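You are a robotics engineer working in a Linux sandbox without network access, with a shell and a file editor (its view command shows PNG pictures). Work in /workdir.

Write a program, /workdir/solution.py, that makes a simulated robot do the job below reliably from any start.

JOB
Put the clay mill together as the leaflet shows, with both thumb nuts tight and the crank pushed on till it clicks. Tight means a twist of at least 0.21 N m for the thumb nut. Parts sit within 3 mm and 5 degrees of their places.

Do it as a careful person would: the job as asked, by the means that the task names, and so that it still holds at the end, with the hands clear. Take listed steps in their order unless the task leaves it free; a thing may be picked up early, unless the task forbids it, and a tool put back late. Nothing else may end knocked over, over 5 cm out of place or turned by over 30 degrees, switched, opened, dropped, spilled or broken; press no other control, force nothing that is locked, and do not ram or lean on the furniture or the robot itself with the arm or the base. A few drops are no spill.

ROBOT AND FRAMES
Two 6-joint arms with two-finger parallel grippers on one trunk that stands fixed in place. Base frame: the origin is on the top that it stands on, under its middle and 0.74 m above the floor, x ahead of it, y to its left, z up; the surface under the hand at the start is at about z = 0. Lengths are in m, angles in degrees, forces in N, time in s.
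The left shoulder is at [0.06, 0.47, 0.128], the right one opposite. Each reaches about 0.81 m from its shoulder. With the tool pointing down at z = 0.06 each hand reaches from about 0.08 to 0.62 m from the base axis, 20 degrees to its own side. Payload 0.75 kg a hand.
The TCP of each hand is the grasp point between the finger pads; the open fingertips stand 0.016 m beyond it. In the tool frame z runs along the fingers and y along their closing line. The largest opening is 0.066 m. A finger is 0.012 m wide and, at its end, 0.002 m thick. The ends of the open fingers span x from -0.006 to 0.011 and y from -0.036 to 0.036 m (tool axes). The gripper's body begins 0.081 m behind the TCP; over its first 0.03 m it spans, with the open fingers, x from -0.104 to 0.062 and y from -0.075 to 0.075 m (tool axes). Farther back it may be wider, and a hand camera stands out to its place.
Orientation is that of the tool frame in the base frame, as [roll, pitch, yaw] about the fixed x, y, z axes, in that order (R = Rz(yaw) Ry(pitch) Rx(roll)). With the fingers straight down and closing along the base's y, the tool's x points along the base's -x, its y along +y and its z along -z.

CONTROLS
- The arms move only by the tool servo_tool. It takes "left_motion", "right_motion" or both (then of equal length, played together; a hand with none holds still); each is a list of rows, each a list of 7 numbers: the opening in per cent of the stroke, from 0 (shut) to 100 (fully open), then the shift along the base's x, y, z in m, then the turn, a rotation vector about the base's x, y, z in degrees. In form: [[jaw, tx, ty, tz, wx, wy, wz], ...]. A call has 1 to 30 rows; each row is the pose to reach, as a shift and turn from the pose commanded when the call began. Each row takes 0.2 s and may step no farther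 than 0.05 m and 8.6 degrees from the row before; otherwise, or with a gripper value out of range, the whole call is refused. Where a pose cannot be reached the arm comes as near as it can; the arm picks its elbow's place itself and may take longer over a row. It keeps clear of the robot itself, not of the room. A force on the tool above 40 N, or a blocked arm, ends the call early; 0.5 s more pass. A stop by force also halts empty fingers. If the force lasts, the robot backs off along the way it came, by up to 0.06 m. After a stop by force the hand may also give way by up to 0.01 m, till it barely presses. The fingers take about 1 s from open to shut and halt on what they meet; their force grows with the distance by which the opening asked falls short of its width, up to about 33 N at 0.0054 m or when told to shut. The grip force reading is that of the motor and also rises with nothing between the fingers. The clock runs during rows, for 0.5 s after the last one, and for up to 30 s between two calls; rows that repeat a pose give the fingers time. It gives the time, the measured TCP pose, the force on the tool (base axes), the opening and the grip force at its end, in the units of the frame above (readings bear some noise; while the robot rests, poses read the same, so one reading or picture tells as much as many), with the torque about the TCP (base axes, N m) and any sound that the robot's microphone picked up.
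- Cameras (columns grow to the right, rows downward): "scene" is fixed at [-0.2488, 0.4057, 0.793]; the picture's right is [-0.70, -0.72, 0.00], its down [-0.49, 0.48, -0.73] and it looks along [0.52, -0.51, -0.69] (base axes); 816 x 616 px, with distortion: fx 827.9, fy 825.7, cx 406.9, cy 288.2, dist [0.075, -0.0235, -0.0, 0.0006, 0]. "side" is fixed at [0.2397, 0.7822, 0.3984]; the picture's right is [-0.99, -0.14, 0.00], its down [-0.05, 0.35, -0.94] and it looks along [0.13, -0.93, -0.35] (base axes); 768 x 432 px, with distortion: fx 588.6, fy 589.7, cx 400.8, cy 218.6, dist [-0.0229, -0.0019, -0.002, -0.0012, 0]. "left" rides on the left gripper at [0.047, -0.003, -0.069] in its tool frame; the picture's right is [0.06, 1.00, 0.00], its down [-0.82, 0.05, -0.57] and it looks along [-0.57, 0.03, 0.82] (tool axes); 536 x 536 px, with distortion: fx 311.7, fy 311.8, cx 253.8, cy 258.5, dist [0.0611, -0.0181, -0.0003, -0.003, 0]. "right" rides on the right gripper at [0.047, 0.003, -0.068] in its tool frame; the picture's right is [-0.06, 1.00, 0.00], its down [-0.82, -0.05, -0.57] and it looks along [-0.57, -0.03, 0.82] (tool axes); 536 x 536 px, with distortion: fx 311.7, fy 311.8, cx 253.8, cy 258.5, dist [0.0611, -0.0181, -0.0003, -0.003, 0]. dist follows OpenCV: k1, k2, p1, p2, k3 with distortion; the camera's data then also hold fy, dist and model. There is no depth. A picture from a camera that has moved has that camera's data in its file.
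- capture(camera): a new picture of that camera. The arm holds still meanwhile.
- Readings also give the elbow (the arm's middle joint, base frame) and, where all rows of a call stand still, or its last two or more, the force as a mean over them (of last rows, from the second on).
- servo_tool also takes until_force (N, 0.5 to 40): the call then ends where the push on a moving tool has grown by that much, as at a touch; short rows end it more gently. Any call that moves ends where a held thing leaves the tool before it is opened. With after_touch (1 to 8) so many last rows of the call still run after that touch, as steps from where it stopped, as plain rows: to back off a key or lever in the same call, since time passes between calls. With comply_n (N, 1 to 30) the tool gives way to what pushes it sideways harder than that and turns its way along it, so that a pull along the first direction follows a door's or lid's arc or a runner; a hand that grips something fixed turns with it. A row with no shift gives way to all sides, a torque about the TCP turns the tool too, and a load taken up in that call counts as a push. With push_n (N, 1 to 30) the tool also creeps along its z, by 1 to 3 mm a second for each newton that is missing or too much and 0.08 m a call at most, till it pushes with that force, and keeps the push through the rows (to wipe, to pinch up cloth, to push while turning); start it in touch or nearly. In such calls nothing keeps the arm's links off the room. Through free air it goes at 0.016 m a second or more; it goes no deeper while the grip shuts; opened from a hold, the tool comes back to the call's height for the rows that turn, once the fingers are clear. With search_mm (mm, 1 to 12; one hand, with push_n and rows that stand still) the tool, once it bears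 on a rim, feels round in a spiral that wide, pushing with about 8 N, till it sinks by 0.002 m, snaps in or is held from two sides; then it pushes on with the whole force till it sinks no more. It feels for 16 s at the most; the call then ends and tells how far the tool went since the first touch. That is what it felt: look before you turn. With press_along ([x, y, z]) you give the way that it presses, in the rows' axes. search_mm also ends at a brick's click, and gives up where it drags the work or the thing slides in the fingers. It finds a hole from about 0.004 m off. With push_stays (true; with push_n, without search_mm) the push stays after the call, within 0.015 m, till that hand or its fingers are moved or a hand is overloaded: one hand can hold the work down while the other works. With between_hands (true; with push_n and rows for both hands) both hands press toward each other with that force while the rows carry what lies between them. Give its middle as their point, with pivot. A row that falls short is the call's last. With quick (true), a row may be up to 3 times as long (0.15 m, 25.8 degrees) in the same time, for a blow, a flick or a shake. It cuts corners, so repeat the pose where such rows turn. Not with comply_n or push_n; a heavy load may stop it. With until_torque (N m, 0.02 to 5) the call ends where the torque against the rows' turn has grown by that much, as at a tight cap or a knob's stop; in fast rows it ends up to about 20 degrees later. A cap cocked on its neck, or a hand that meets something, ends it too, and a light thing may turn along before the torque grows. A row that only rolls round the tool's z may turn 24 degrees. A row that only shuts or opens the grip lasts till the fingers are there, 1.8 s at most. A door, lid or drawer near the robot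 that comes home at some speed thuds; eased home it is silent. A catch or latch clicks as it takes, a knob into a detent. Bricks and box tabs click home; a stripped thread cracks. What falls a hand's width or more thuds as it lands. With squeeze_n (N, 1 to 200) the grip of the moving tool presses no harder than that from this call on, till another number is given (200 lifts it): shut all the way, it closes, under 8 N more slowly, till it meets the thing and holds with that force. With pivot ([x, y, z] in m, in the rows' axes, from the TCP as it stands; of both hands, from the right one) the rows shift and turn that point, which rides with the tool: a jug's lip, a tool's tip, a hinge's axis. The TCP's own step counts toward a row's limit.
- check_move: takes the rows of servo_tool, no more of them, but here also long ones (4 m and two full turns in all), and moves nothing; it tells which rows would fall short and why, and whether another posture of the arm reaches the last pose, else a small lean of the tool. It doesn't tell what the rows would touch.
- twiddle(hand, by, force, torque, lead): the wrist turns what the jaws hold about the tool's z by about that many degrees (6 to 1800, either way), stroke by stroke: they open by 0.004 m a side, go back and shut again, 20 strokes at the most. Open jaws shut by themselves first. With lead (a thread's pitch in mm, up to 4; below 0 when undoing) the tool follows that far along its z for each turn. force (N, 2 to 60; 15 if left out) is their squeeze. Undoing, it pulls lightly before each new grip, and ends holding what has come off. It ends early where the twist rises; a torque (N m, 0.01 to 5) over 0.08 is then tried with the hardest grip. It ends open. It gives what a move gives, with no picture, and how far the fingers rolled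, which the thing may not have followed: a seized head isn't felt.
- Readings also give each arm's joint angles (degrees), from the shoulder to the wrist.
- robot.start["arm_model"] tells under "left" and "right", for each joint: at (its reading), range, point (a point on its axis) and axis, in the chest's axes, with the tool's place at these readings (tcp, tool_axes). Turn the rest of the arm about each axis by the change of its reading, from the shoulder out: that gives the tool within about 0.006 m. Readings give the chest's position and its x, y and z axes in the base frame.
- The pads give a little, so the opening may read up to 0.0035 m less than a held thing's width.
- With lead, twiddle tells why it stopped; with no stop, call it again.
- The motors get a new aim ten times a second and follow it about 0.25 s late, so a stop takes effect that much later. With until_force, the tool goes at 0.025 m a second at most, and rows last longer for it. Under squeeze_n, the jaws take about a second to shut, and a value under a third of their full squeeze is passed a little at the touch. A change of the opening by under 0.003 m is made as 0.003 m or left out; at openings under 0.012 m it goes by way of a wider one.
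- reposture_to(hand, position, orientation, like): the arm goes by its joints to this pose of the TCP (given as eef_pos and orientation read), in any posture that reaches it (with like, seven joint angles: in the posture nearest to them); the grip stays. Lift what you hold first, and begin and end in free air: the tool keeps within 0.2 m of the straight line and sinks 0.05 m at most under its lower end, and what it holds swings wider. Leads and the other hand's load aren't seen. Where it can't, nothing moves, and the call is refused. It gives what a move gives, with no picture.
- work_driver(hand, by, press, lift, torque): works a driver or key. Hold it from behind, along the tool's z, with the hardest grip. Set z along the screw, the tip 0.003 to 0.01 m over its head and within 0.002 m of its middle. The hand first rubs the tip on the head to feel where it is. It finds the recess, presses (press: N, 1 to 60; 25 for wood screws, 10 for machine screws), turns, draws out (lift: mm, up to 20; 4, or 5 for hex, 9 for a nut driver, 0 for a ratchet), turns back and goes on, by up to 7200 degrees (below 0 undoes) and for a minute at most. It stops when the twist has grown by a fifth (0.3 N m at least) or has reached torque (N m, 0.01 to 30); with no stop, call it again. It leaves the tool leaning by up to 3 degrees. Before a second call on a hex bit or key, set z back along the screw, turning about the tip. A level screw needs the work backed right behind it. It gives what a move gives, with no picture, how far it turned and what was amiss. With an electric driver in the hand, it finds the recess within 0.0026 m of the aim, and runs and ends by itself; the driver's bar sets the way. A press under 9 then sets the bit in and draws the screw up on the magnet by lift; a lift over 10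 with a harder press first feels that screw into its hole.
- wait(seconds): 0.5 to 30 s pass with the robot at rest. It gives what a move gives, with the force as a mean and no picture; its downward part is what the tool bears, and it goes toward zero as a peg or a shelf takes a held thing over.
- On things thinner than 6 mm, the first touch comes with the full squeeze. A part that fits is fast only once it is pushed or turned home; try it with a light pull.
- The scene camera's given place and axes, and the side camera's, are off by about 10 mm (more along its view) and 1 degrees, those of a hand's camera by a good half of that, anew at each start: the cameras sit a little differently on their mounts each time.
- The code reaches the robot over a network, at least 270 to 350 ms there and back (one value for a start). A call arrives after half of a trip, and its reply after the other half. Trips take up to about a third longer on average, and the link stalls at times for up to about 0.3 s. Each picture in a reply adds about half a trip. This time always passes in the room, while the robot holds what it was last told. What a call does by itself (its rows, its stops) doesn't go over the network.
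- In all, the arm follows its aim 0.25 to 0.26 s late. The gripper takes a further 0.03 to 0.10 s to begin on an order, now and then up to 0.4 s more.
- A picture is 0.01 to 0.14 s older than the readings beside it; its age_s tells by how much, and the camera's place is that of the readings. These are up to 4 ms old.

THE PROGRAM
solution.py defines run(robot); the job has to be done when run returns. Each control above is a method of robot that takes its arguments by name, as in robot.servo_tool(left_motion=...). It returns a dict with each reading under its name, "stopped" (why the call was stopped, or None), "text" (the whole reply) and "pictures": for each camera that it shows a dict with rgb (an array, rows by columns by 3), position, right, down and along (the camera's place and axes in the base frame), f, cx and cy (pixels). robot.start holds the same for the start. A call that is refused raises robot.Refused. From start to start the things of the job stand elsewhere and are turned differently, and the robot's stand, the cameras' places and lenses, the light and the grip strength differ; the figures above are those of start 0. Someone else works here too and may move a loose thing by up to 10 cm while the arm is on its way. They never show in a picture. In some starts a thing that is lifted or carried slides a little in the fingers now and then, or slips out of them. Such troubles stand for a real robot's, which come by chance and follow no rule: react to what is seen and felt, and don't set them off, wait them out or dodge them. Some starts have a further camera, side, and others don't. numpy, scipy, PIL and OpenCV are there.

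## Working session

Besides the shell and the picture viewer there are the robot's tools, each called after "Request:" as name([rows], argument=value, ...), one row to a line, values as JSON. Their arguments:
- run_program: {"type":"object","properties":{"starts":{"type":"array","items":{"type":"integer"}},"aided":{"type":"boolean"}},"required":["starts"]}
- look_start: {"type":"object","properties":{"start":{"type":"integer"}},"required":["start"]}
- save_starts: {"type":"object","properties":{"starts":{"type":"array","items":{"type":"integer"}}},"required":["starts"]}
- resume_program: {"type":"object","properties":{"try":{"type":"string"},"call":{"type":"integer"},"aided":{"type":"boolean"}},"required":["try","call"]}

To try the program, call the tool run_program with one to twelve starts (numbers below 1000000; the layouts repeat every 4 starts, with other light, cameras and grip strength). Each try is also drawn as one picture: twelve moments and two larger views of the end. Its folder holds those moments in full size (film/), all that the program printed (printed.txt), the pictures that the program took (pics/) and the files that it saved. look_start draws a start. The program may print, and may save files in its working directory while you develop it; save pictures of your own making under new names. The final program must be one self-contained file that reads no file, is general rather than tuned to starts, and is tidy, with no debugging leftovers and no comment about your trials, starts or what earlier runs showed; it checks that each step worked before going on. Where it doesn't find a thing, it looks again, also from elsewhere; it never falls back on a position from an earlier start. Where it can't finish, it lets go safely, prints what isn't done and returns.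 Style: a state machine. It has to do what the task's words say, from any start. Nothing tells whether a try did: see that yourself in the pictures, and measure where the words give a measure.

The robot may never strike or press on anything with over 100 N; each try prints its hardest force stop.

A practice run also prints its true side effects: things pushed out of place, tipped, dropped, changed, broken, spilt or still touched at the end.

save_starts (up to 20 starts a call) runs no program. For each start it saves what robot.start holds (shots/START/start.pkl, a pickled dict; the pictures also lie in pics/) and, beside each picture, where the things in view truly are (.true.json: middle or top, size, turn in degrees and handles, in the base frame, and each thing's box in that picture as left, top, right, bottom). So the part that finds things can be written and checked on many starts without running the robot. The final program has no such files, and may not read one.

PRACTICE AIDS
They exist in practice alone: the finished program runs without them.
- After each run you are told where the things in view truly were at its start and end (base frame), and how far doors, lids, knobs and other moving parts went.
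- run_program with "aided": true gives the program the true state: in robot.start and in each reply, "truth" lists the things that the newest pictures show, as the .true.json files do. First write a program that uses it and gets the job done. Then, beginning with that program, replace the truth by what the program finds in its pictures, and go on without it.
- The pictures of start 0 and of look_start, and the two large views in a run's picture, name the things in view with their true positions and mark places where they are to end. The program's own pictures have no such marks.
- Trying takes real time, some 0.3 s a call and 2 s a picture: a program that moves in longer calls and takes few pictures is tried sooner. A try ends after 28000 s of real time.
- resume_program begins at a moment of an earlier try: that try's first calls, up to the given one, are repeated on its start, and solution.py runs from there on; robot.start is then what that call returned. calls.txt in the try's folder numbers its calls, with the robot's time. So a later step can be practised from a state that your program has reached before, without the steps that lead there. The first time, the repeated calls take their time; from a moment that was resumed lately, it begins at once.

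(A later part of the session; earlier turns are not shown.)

```bash
cd /workdir && cat src/e_hand.py src/g_plan.py
```

```text
class Setback(Exception):
    """A step didn't work out; the job goes on from a safe state."""


class Hand(Kinematics):
    """One arm with its gripper and camera. All poses going in and out are true poses."""

    def __init__(self, robot, side):
        super().__init__(robot.start, side)
        self.robot, self.side, self.told = robot, side, self.mount
        self.wood = table_colour([robot.start["pictures"][side]])
        self.sign = 1 if side == "left" else -1
        self.jaw = 100.0
        self.note(robot.start)

    def note(self, reply):
        self.reply = reply
        self.read = reading_of(reply, self.side)
        self.opening = reply[self.side + "_gripper_width"] * 1000
        self.force = np.array(reply[self.side + "_contact_force"], float)
        return reply

    @property
    def tool(self):
        return self.true(self.read)

    def call(self, control, **arguments):
        try:
            return self.note(getattr(self.robot, control)(**arguments))
        except self.robot.Refused as refusal:
            raise Setback(f"{control} was refused: {refusal}")

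    def rest(self, seconds=0.5):
        return self.call("wait", seconds=seconds)

    def rows(self, readings, base):
        steps = [difference(reading, base) for reading in readings]
        return {self.side + "_motion": [[self.jaw, *map(float, step[:3] / 1000), *map(float, step[3:])] for step in steps]}

    def play(self, tools, **options):
        """Runs through the poses, one a row, as steps from where the hand stands. False if it was cut short."""
        base, readings = self.read, [self.reading(tool) for tool in tools]
        while readings:
            count = next((k for k, reading in enumerate(readings[:30]) if length(difference(reading, base)[3:]) > 150), 30)
            batch, readings = readings[:count], readings[count:]
            reply = self.call("servo_tool", **self.rows(batch, base), **options)
            if reply["stopped"] or "out of reach" in reply["text"]:
                return False
            base = batch[-1]
        return True

    def can_follow(self, waypoints):
        """Asks the robot whether it can go through these poses."""
        tools = [tool for a, b in zip([self.tool] + waypoints, waypoints) for tool in between(a, b, 150, 45)]
        try:
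            reply = self.robot.check_move(**self.rows([self.reading(tool) for tool in tools], self.read))
        except self.robot.Refused:
            return False
        return self.side + " hand would fall short" not in reply

    def glide(self, waypoints, stride=22.0, swing=6.0, **options):
        """Straight legs through the waypoints, easing off at each."""
        tools = []
        for start, end in zip([self.tool] + waypoints, waypoints):
            leg = between(start, end, stride, swing)
            slow_start = between(start, leg[0], stride / 2, swing / 2)
            slow_end = between(leg[-2], end, stride / 2, swing / 2) if len(leg) > 1 else []
            tools += slow_start + leg[1:-1] + slow_end + [end]
        return self.play(tools + [tools[-1]], **options)

    def move(self, goal, stride=22.0, tolerance=4.0):
        """Goes straight to the goal, and once more if the soft joints left the hand well off it."""
        for _ in range(2):
            if not self.glide([goal], stride):
                raise Setback(f"the {self.side} arm stopped on its way: {self.reply['stopped'] or 'out of reach'}")
            if length(difference(goal, self.tool)[:3]) < tolerance:
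                return

    def settle(self, goal, tolerance=0.4, slack=2.5, up=(0, 0, 1), tries=4):
        """Brings the hand onto the goal: within the tolerance across the way up, within the slack along it.

        Small, dying circles keep the joints' friction from holding it short."""
        for attempt in range(tries + 1):
            miss = difference(goal, self.tool)
            along = miss[:3] @ up
            across = length(miss[:3] - along * np.array(up))
            if across < tolerance and abs(along) < slack and length(miss[3:]) < 0.2 + tolerance:
                return True
            if attempt == tries:
                return False
            lead = between(self.tool, goal, 6, 3)[:-1]
            if not self.play(lead + wobble(goal, np.linspace(3.5, 0.3, 14), up) + [goal] * 2):
                return False

    def grip(self, opening, **options):
        """Opens or shuts the fingers to this width without moving the arm."""
        self.jaw = float(np.clip(100 * opening / WIDEST, 0, 100))
        return self.play([self.tool] * 3, **options)

    def shot(self):
        shot = self.robot.capture(camera=self.side)["pictures"][self.side]
        self.read = camera_of(shot) @ inverse(self.told)
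        return shot

    def picture(self, shot, reading, opening):
        tool = self.true(reading)
        return Picture(shot, self.wood, tool @ self.mount, fingers_at(tool, opening))

    def look(self):
        return self.picture(self.shot(), self.read, self.opening)


def wobble(centre, radii, up=(0, 0, 1)):
    """Poses that circle the centre at right angles to the way up, a quarter turn a row."""
    first = unit(np.cross(up, (0.3, 0.9, 0.1) if abs(up[1]) < 0.7 else (0, 0, 1)))
    ways = (first, np.cross(up, first), -first, -np.cross(up, first))
    return [shift(*(radius * ways[k % 4])) @ centre for k, radius in enumerate(radii)]


def clearance(points, obstacles, limit):
    """How near the points come to the table or to any of the (shape, pose) obstacles, up to the limit."""
    middle = points.mean(0)
    reach = np.linalg.norm(points - middle, axis=1).max()
    for shape, place in obstacles:
        if length(apply(place, shape.middle) - middle) < reach + shape.reach + limit:
            limit = shape.gap(apply(inverse(place), points), limit)
    return limit


def at_height(hand, tool, height):
    """Waypoints that take the tool up to the height, drawn toward the shoulder where it is out of reach."""
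    ways, inward = [], unit((hand.shoulder - tool[:3, 3]) * (1, 1, 0))
    while tool[2, 3] < height - 0.5:
        higher = shift(z=min(10, height - tool[2, 3])) @ tool
        if not hand.reaches(higher, 2):
            ways.append(tool)
            higher = next((shift(*(k * inward)) @ higher for k in range(4, 60, 4)
                           if hand.reaches(shift(*(k * inward)) @ higher, 2)), None)
            if higher is None:
                return None
        tool = higher
    return ways[:1] + [tool]


def route(hand, goal, points, obstacles, margin=14.0):
    """Waypoints up, across and down to the goal that keep the hand's points clear; None if there are none."""
    start = hand.tool
    ends = min(clearance(apply(tool, points), obstacles, margin) for tool in (start, goal))
    for height in np.arange(min(start[2, 3], goal[2, 3]), 330, 20):
        rise, fall = at_height(hand, start, height), at_height(hand, goal, height)
        if rise is None or fall is None:
            return None
        for ways in crossings(hand, rise[-1], fall[-1]):
            waypoints = [start] + rise + ways + fall[::-1] + [goal]
            across = range(len(rise), len(rise) + len(ways) + 1)
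            if all(leg_is_clear(hand, a, b, points, obstacles, margin if k in across else min(ends, 5) - 1.5, k < len(rise))
                   for k, (a, b) in enumerate(zip(waypoints, waypoints[1:]))):
                return [b for a, b in zip(waypoints, waypoints[1:]) if length(difference(b, a)) > 0.5] or [goal]
    return None


def crossings(hand, start, end):
    """Ways from start to end: straight, as the joints turn (the wrist's range may ask for it), or bowed away from the trunk."""
    first, last = hand.joints(start), hand.joints(end)
    yield []
    for bow in (0, 60, 120):
        yield [shift(x=bow) @ forward(hand.shoulder + hand.errors[6:], hand.errors[:6] + first + share * (last - first))
               for share in (1 / 3, 2 / 3)]


def leg_is_clear(hand, start, end, points, obstacles, margin, leaving):
    twist = hand.joints(start)[5]
    for tool in between(start, end, 12, 8):
        last, twist = twist, hand.joints(tool)[5]
        placed = apply(tool, points)
        if (abs(twist - last) > 60 or not (leaving or hand.reaches(tool, -6))
                or min(placed[:, 2].min() + 2, clearance(placed, obstacles, margin + 1)) < margin):
            return False
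    return True


# ---------------------------------------------------------------------------
# The bench: what stands where, and which hand takes which part how
# ---------------------------------------------------------------------------

HOVER, FINGER_GAP = 55.0, 8.0
TABLE_GRID = np.array([(x, y, 0) for x in range(60, 570, 10) for y in range(-560, 570, 10)], float)
ROBOT_FEET = [(block_shape((-70, -70, 0), (70, 70, 60)), shift(60, y)) for y in (-470, 470)]
ROBOT_FEET += [(block_shape((-55, -55, 0), (55, 55, 60)), HERE), (block_shape((-35, -35, 0), (35, 35, 700)), HERE)]


class Move:
    """One part taken by one hand, for a seat or for another place on the table."""

    def __init__(self, hand, part, symmetry, hold, ease):
        self.hand, self.part, self.symmetry, self.hold, self.ease = hand, part, symmetry, hold, ease
        self.seat, self.spots, self.lying = None, [], part.kind.upright

    @property
    def tool(self):
        return self.part.place @ self.symmetry @ self.hold.tool


class Bench:
    """What is known of the table and the things on it."""

    def __init__(self, hands, frame):
        self.hands, self.frame = hands, frame
        self.loose, self.fitted = [], []
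        self.bare = np.zeros(len(TABLE_GRID), bool)
        self.failures = Counter()

    def assembly(self, frame=None):
        frame = self.frame if frame is None else frame
        return [(FRAME, frame)] + [(seat.kind.shape, frame @ seat.place) for seat in self.fitted]

    def things(self, without=None):
        return self.assembly() + [(part.kind.shape, part.place) for part in self.loose if part is not without]

    def obstacles(self, without=None):
        return self.things(without) + ROBOT_FEET

    def missing(self):
        """How many parts of each kind are neither fitted nor known to lie somewhere."""
        return Counter(seat.kind for seat in LEAFLET) - Counter(thing.kind for thing in self.loose + self.fitted)

    def note_bare(self, picture):
        near = np.flatnonzero(picture.inside(TABLE_GRID) & (np.linalg.norm(TABLE_GRID - picture.camera[:3, 3], axis=1) < 550))
        if len(near):
            wood = np.where(picture.finger_mask(), np.float32(0), picture.paint("wood"))
            self.bare[near] |= sample(wood, picture.project(TABLE_GRID[near])[None])[0] > 0.5

    def take_up(self, part):
        self.loose.remove(part)
        if not part.kind.rolls:
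            self.bare |= np.linalg.norm(TABLE_GRID[:, :2] - part.middle[:2], axis=1) < part.kind.shape.reach + 10

    def ease(self, hand, tool, width, obstacles):
        """How well the hand can come down to this pose on the table: the higher the better, None if it can't."""
        way = [tool @ shift(z=-back) for back in (0, 20, HOVER)]
        if tool[2, 2] > -0.62 or not all(hand.reaches(step, 3) for step in way + [shift(z=HOVER) @ tool]):
            return None
        points, palm = hand_points(width + 2 * FINGER_GAP), apply(tool, PALM_SKIN)
        if apply(tool, points)[:, 2].min() < 0.5 or palm[:, 2].min() < 8:
            return None
        room = min(clearance(apply(step, points), obstacles, 16) for step in way)
        if room < 4:
            return None
        joints = hand.joints(tool)
        return (room - 25 * (1 + tool[2, 2]) - 0.03 * abs(joints[5]) - 0.15 * max(0, 65 - joints[2])
                - 0.3 * max(0, palm[:, 0].max() - 540))

    def fetches(self, hand, parts, holds):
        """All ways for the hand to take one of the parts, the easiest first."""
        moves = []
        for part in parts:
            others = self.obstacles(part)
            for hold in holds:
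                for symmetry in part.kind.symmetries:
                    ease = self.ease(hand, part.place @ symmetry @ hold.tool, hold.width, others)
                    if ease is not None:
                        ease -= 6 * self.failures[hand, hold, id(symmetry)]
                        moves.append(Move(hand, part, symmetry, hold, ease))
        return sorted(moves, key=lambda move: -move.ease)

    def fitters(self, seat):
        """The hands and holds that reach the seat, with how much the elbow has to spare."""
        found = []
        for hand in self.hands:
            for hold in seat.kind.holds:
                tools = [self.frame @ place @ hold.tool for place in (seat.place, shift(*seat.gate) @ seat.place)]
                if all(hand.reaches(tool, 4) for tool in tools + [shift(z=12) @ tools[1]]):
                    joints = hand.joints(tools[1])
                    found.append((hand, hold, 0.3 * min(joints[2], 80) - 0.03 * abs(joints[5])))
        return found

    def direct_moves(self, seat, parts):
        moves = []
        for hand, hold, spare in self.fitters(seat):
            for move in self.fetches(hand, [part for part in parts if part.place[2, 2] > 0.9], [hold]):
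                move.seat, move.ease = seat, move.ease + spare
                moves.append(move)
        return sorted(moves, key=lambda move: -move.ease)

    def free_spots(self, hands, part):
        """Bare places on the table that all these hands reach, the roomiest and handiest first."""
        kind, obstacles, spots = part.kind, self.obstacles(part), []
        for x, y, _ in TABLE_GRID[(TABLE_GRID[:, :2] % 20 == 0).all(1) & (TABLE_GRID[:, 0] < 470)]:
            above = shift(x, y, 90) @ DOWN
            elbows = [hand.joints(above)[2] for hand in hands]
            under = np.hypot(TABLE_GRID[:, 0] - x, TABLE_GRID[:, 1] - y) < kind.shape.reach + 12
            if min(elbows) > 34 and max(elbows) < 125 and self.bare[under].mean() > 0.95:
                room = clearance(np.array([(x, y, 6.0)]), obstacles, kind.shape.reach + 60) - kind.shape.reach
                if room > 12:
                    detour = length(part.middle[:2] - (x, y)) + length(self.frame[:2, 3] - (x, y))
                    spots.append((0.3 * room + 0.5 * min(*elbows, 70) - 0.02 * detour, x, y))
        return [shift(x, y) for _, x, y in sorted(spots, reverse=True)[:40]]

    def set_downs(self, move, lying, fitters):
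        """Places where the hand can put a part so held, and from where one of the fitters can take it."""
        hand, hold, kind = move.hand, move.hold, move.part.kind
        obstacles, found = self.obstacles(move.part), []
        for fitter, fitting, _ in sorted(fitters, key=lambda entry: -entry[2])[:1]:
            for spot in self.free_spots({hand, fitter}, move.part):
                for yaw in range(0, 360, 30):
                    place = spot @ spin(z=yaw) @ lying
                    putting = self.ease(hand, place @ hold.tool, hold.width, obstacles)
                    if putting is not None:
                        takings = [self.ease(fitter, place @ symmetry @ fitting.tool, fitting.width, obstacles)
                                   for symmetry in kind.symmetries[::len(kind.symmetries) // 4 or 1]]
                        takings = [ease for ease in takings if ease is not None] if lying is kind.upright else [0]
                        if takings:
                            turning = abs(hand.joints(place @ hold.tool)[5] - hand.joints(move.tool)[5])
                            found.append((min(putting, max(takings)) + 0.2 * (putting + max(takings)) - 0.01 * turning, place))
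                if len(found) > 40:
                    break
        return [place for _, place in sorted(found, key=lambda entry: -entry[0])]

    def table_moves(self, seat, parts):
        """Moves that bring a part to where, and how, a hand can take it for its seat."""
        kind, fitters = seat.kind, self.fitters(seat)
        for lying in [kind.upright] + kind.tipped[:2]:
            holds = [hold for hold in kind.holds + kind.spare if (lying @ hold.tool)[2, 2] < -0.62]
            wrong = [part for part in parts if lying is kind.upright or part.place[2, 2] < -0.5]
            moves = [move for hand in self.hands for move in self.fetches(hand, wrong, holds)]
            for move in sorted(moves, key=lambda move: -move.ease - 4 * (move.hold in kind.holds))[:6]:
                move.spots, move.lying = self.set_downs(move, lying, fitters), lying
                if move.spots:
                    yield move

    def moves(self, seat):
        """The moves that serve the seat, the best first."""
        parts = [part for part in self.loose if part.kind is seat.kind]
        yield from self.direct_moves(seat, parts)[:6]
        yield from self.table_moves(seat, parts)
```

Request:
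run_program(starts=[0,1,2,3], aided=true)

```text
start 0: the program ran to its end; ended at 2131 s after 892 calls; force stops 0; side effects: none; picture: runs/014_start0/film.png
truly, at the start (base frame, m): brass bearing middle [0.176, 0.042, 0.011], turned -87.0 degrees; middle bearing middle [0.275, 0.046, 0.019], turned -86.0 degrees; top bearing middle [0.222, 0.229, 0.016], turned -65.0 degrees; bridge bar middle [0.407, -0.039, 0.006], turned -61.0 degrees; brass bearing middle [0.252, 0.093, 0.011], turned -103.0 degrees; middle bearing middle [0.202, 0.146, 0.019], turned -111.0 degrees; top bearing middle [0.36, 0.093, 0.016], turned -87.0 degrees; bridge bar middle [0.446, 0.063, 0.006], turned -116.0 degrees; drive roller middle [0.224, -0.4, 0.026], turned 33.0 degrees; top roller middle [0.286, -0.347, 0.026], turned -147.0 degrees; feed guide middle [0.405, -0.466, 0.009], turned -87.0 degrees; thumb nut middle [0.362, 0.146, 0.007], turned -82.0 degrees; thumb nut middle [0.507, 0.219, 0.007], turned -103.0 degrees; crank middle [0.435, -0.275, 0.01], turned 6.0 degrees; roller rest middle [0.252, -0.369, 0.014], turned -57.0 degrees; pegged heart middle [0.284, 0.401, 0.016], turned -92.0 degrees
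truly, at the end (base frame, m): brass bearing middle [0.28, -0.192, 0.061], turned 90.0 degrees; middle bearing middle [0.275, 0.046, 0.019], turned -86.0 degrees; top bearing middle [0.222, 0.229, 0.016], turned -65.0 degrees; bridge bar middle [0.407, -0.039, 0.006], turned -61.0 degrees; brass bearing middle [0.28, -0.028, 0.061], turned -90.0 degrees; middle bearing middle [0.202, 0.146, 0.019], turned -111.0 degrees; top bearing middle [0.36, 0.093, 0.016], turned -87.0 degrees; bridge bar middle [0.446, 0.063, 0.006], turned -116.0 degrees; drive roller middle [0.224, -0.4, 0.026], turned 33.0 degrees; top roller middle [0.286, -0.347, 0.026], turned -147.0 degrees; feed guide middle [0.405, -0.466, 0.009], turned -87.0 degrees; thumb nut middle [0.362, 0.146, 0.007], turned -82.0 degrees; thumb nut middle [0.507, 0.219, 0.007], turned -103.0 degrees; crank middle [0.435, -0.275, 0.01], turned 6.0 degrees; pegged heart middle [0.284, 0.401, 0.016], turned -92.0 degrees; pegged bear middle [0.23, 0.401, 0.016], turned -84.0 degrees
Setback at drive roller, in SURVEY: it isn't to be seen
Setback at drive roller, in SURVEY: it isn't to be seen
Setback at drive roller, in CHOOSE: no hand can take it
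Setback at drive roller, in SURVEY: it isn't to be seen
Setback at drive roller, in SURVEY: it isn't to be seen
Setback at drive roller, in SURVEY: it isn't to be seen
Setback at drive roller, in SURVEY: it isn't to be seen
Setback at drive roller, in SURVEY: it isn't to be seen
Setback at drive roller, in SURVEY: it isn't to be seen
Setback at drive roller, in CHOOSE: no hand can take it
Setback at drive roller, in SURVEY: it isn't to be seen
Not done: drive roller, middle bearing (right), middle bearing (left), top roller, top bearing (right), top bearing (left), bridge bar (right), bridge bar (left), thumb nut (right), thumb nut (left), feed guide, crank
calls 892 time 2130.5 cpu 175

start 1: the program ran to its end; ended at 1899 s after 758 calls; force stops 0; side effects: none; picture: runs/014_start1/film.png
truly, at the start (base frame, m): brass bearing middle [0.15, 0.116, 0.011], turned -64.0 degrees; middle bearing middle [0.221, 0.222, 0.019], turned -113.0 degrees; top bearing middle [0.286, 0.373, 0.016], turned -80.0 degrees; bridge bar middle [0.412, 0.182, 0.006], turned -65.0 degrees; brass bearing middle [0.279, 0.148, 0.011], turned -116.0 degrees; middle bearing middle [0.296, 0.226, 0.019], turned -101.0 degrees; top bearing middle [0.226, 0.311, 0.016], turned -86.0 degrees; bridge bar middle [0.379, 0.242, 0.006], turned -78.0 degrees; drive roller middle [0.199, -0.317, 0.026], turned -14.0 degrees; top roller middle [0.281, -0.327, 0.026], turned 166.0 degrees; feed guide middle [0.447, -0.34, 0.009], turned -85.0 degrees; thumb nut middle [0.345, 0.298, 0.007], turned -67.0 degrees; thumb nut middle [0.432, 0.317, 0.007], turned -96.0 degrees; crank middle [0.436, -0.129, 0.01], turned -12.0 degrees; roller rest middle [0.241, -0.317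, 0.014], turned -104.0 degrees; header sign middle [0.225, -0.695, 0.044], turned 0.0 degrees
truly, at the end (base frame, m): brass bearing middle [0.28, -0.092, 0.061], turned -90.0 degrees; middle bearing middle [0.28, -0.092, 0.091], turned 90.0 degrees; top bearing middle [0.28, -0.092, 0.126], turned 90.0 degrees; bridge bar middle [0.28, -0.092, 0.149], turned -90.0 degrees; brass bearing middle [0.28, 0.072, 0.061], turned -90.0 degrees; middle bearing middle [0.28, 0.072, 0.091], turned -90.0 degrees; top bearing middle [0.28, 0.072, 0.126], turned -90.0 degrees; bridge bar middle [0.316, 0.179, 0.011], turned -114.0 degrees; drive roller middle [0.28, -0.02, 0.072], turned 0.0 degrees; top roller middle [0.281, -0.01, 0.11], turned -180.0 degrees; feed guide middle [0.447, -0.34, 0.009], turned -85.0 degrees; thumb nut middle [0.345, 0.298, 0.007], turned -67.0 degrees; thumb nut middle [0.432, 0.317, 0.007], turned -96.0 degrees; crank middle [0.436, -0.129, 0.01], turned -12.0 degrees; pegged heart middle [0.284, 0.501, 0.016], turned -92.0 degrees; pegged bear middle [0.23, 0.501, 0.016], turned -84.0 degrees
Setback at bridge bar (right), in SET_DOWN: the left arm stopped on its way: stopped in row 9 (left hand): the held thing left the tool; the commanded pose is now the measured one
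Setback at bridge bar (left), in CHOOSE: no hand can take it
Setback at bridge bar (left), in CHOOSE: no hand can take it
Setback at bridge bar (left), in CHOOSE: no hand can take it
Setback at bridge bar (left), in CHOOSE: no hand can take it
Setback at bridge bar (left), in CHOOSE: no hand can take it
Setback at bridge bar (left), in CHOOSE: no hand can take it
Setback at bridge bar (left), in CHOOSE: no hand can take it
Setback at bridge bar (left), in CHOOSE: no hand can take it
Setback at bridge bar (left), in CHOOSE: no hand can take it
Setback at bridge bar (left), in CHOOSE: no hand can take it
Setback at bridge bar (left), in CHOOSE: no hand can take it
Not done: bridge bar (left), thumb nut (right), thumb nut (left), feed guide, crank
calls 758 time 1899.1 cpu 117

start 2: the program ran to its end; ended at 4141 s after 1647 calls; force stops 9, the hardest at 48 N; side effects: none; picture: runs/014_start2/film.png
truly, at the start (base frame, m): brass bearing middle [0.114, 0.137, 0.011], turned -129.0 degrees; middle bearing middle [0.307, 0.167, 0.019], turned -103.0 degrees; top bearing middle [0.165, 0.321, 0.016], turned -93.0 degrees; bridge bar middle [0.419, 0.072, 0.006], turned -55.0 degrees; brass bearing middle [0.192, 0.131, 0.011], turned -111.0 degrees; middle bearing middle [0.211, 0.235, 0.019], turned -104.0 degrees; top bearing middle [0.296, 0.31, 0.016], turned -94.0 degrees; bridge bar middle [0.382, 0.236, 0.006], turned -61.0 degrees; drive roller middle [0.119, -0.24, 0.026], turned 5.0 degrees; top roller middle [0.199, -0.222, 0.026], turned -175.0 degrees; feed guide middle [0.44, -0.34, 0.009], turned -60.0 degrees; thumb nut middle [0.46, 0.203, 0.007], turned -88.0 degrees; thumb nut middle [0.362, 0.369, 0.007], turned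 -123.0 degrees; crank middle [0.501, -0.158, 0.01], turned 1.0 degrees; pegged star middle [0.343, 0.501, 0.016], turned -97.0 degrees; pegged heart middle [0.284, 0.501, 0.016], turned -92.0 degrees
truly, at the end (base frame, m): brass bearing middle [0.28, -0.092, 0.061], turned 90.0 degrees; middle bearing middle [0.28, 0.072, 0.091], turned 90.0 degrees; top bearing middle [0.28, 0.072, 0.126], turned -90.0 degrees; bridge bar middle [0.28, 0.073, 0.149], turned 90.0 degrees; brass bearing middle [0.28, 0.072, 0.061], turned -90.0 degrees; middle bearing middle [0.28, -0.092, 0.091], turned 90.0 degrees; top bearing middle [0.28, -0.092, 0.126], turned 90.0 degrees; bridge bar middle [0.281, -0.092, 0.149], turned 90.0 degrees; drive roller middle [0.28, -0.021, 0.072], turned 0.0 degrees; top roller middle [0.28, -0.011, 0.11], turned -180.0 degrees; feed guide middle [0.233, -0.01, 0.094], turned -90.0 degrees; thumb nut middle [0.258, 0.072, 0.162], turned 82.0 degrees; thumb nut middle [0.258, -0.092, 0.162], turned 2.0 degrees; crank middle [0.558, -0.032, 0.01], turned -4.0 degrees; pegged heart middle [0.284, 0.501, 0.016], turned -92.0 degrees; pegged bear middle [0.23, 0.501, 0.016], turned -84.0 degrees
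Setback at drive roller, in GRASP: it doesn't lie where it was seen
Setback at drive roller, in GRASP: it doesn't lie where it was seen
Setback at middle bearing (left), in GRASP: the fingers don't get down beside it
Setback at bridge bar (left), in INSERT: the frame can't be made out
Setback at thumb nut (right), in GRASP: the fingers don't get down beside it
Setback at crank, in GRASP: the fingers don't get down beside it
Setback at crank, in GRASP: the fingers don't get down beside it
Setback at crank, in GRASP: the fingers don't get down beside it
Setback at crank, in GRASP: the fingers don't get down beside it
Setback at crank, in GRASP: the fingers don't get down beside it
Setback at crank, in GRASP: the fingers don't get down beside it
Setback at crank, in GRASP: the fingers don't get down beside it
Setback at crank, in GRASP: the fingers don't get down beside it
Setback at crank, in GRASP: the fingers don't get down beside it
Setback at crank, in CHOOSE: no hand can take it
Setback at crank, in CHOOSE: no hand can take it
Not done: crank
calls 1647 time 4141.0 cpu 126

start 3: the program ran to its end; ended at 3219 s after 1208 calls; force stops 1, the hardest at 40 N; side effects: none; picture: runs/014_start3/film.png
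truly, at the start (base frame, m): brass bearing middle [0.123, 0.081, 0.011], turned -116.0 degrees; middle bearing middle [0.22, 0.206, 0.019], turned -116.0 degrees; top bearing middle [0.154, 0.226, 0.016], turned -86.0 degrees; bridge bar middle [0.364, 0.188, 0.006], turned -66.0 degrees; brass bearing middle [0.288, 0.176, 0.011], turned -85.0 degrees; middle bearing middle [0.304, 0.248, 0.019], turned -115.0 degrees; top bearing middle [0.243, 0.343, 0.016], turned -102.0 degrees; bridge bar middle [0.404, 0.266, 0.006], turned -99.0 degrees; drive roller middle [0.246, -0.313, 0.026], turned 1.0 degrees; top roller middle [0.327, -0.302, 0.026], turned -179.0 degrees; feed guide middle [0.401, -0.322, 0.009], turned -89.0 degrees; thumb nut middle [0.459, 0.193, 0.007], turned -81.0 degrees; thumb nut middle [0.474, 0.25, 0.007], turned -59.0 degrees; crank middle [0.454, -0.153, 0.01], turned 20.0 degrees; roller rest middle [0.286, -0.302, 0.014], turned -89.0 degrees; pegged star middle [0.343, 0.501, 0.016], turned -97.0 degrees
truly, at the end (base frame, m): brass bearing middle [0.28, -0.092, 0.061], turned 90.0 degrees; middle bearing middle [0.28, 0.072, 0.091], turned -90.0 degrees; top bearing middle [0.28, 0.072, 0.126], turned -90.0 degrees; bridge bar middle [0.281, 0.072, 0.149], turned -90.0 degrees; brass bearing middle [0.28, 0.072, 0.061], turned -90.0 degrees; middle bearing middle [0.28, -0.092, 0.091], turned 90.0 degrees; top bearing middle [0.28, -0.092, 0.126], turned 90.0 degrees; bridge bar middle [0.28, -0.092, 0.149], turned 90.0 degrees; drive roller middle [0.28, -0.021, 0.072], turned 0.0 degrees; top roller middle [0.281, -0.01, 0.11], turned 180.0 degrees; feed guide middle [0.1, 0.002, 0.009], turned -66.0 degrees; thumb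 nut middle [0.258, -0.092, 0.162], turned 21.0 degrees; thumb nut middle [0.258, 0.072, 0.164], turned 48.0 degrees; crank middle [0.454, -0.153, 0.01], turned 20.0 degrees; pegged heart middle [0.284, 0.501, 0.016], turned -92.0 degrees; pegged bear middle [0.23, 0.501, 0.016], turned -84.0 degrees
Setback at top bearing (right), in INSERT: it doesn't go into its seat
Setback at thumb nut (left), in TIGHTEN: it has slipped out of the fingers
Setback at feed guide, in INSERT: it doesn't go into its seat
Setback at feed guide, in SET_DOWN: there is no place to put it
Setback at feed guide, in SET_DOWN: there is no place to put it
Setback at feed guide, in SET_DOWN: there is no place to put it
Setback at feed guide, in SET_DOWN: there is no place to put it
Setback at feed guide, in SET_DOWN: there is no place to put it
Setback at feed guide, in SET_DOWN: there is no place to put it
Setback at feed guide, in SET_DOWN: there is no place to put it
Setback at feed guide, in SET_DOWN: there is no place to put it
Setback at feed guide, in SET_DOWN: there is no place to put it
Setback at feed guide, in SET_DOWN: there is no place to put it
Not done: feed guide, crank
calls 1208 time 3218.7 cpu 94
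```

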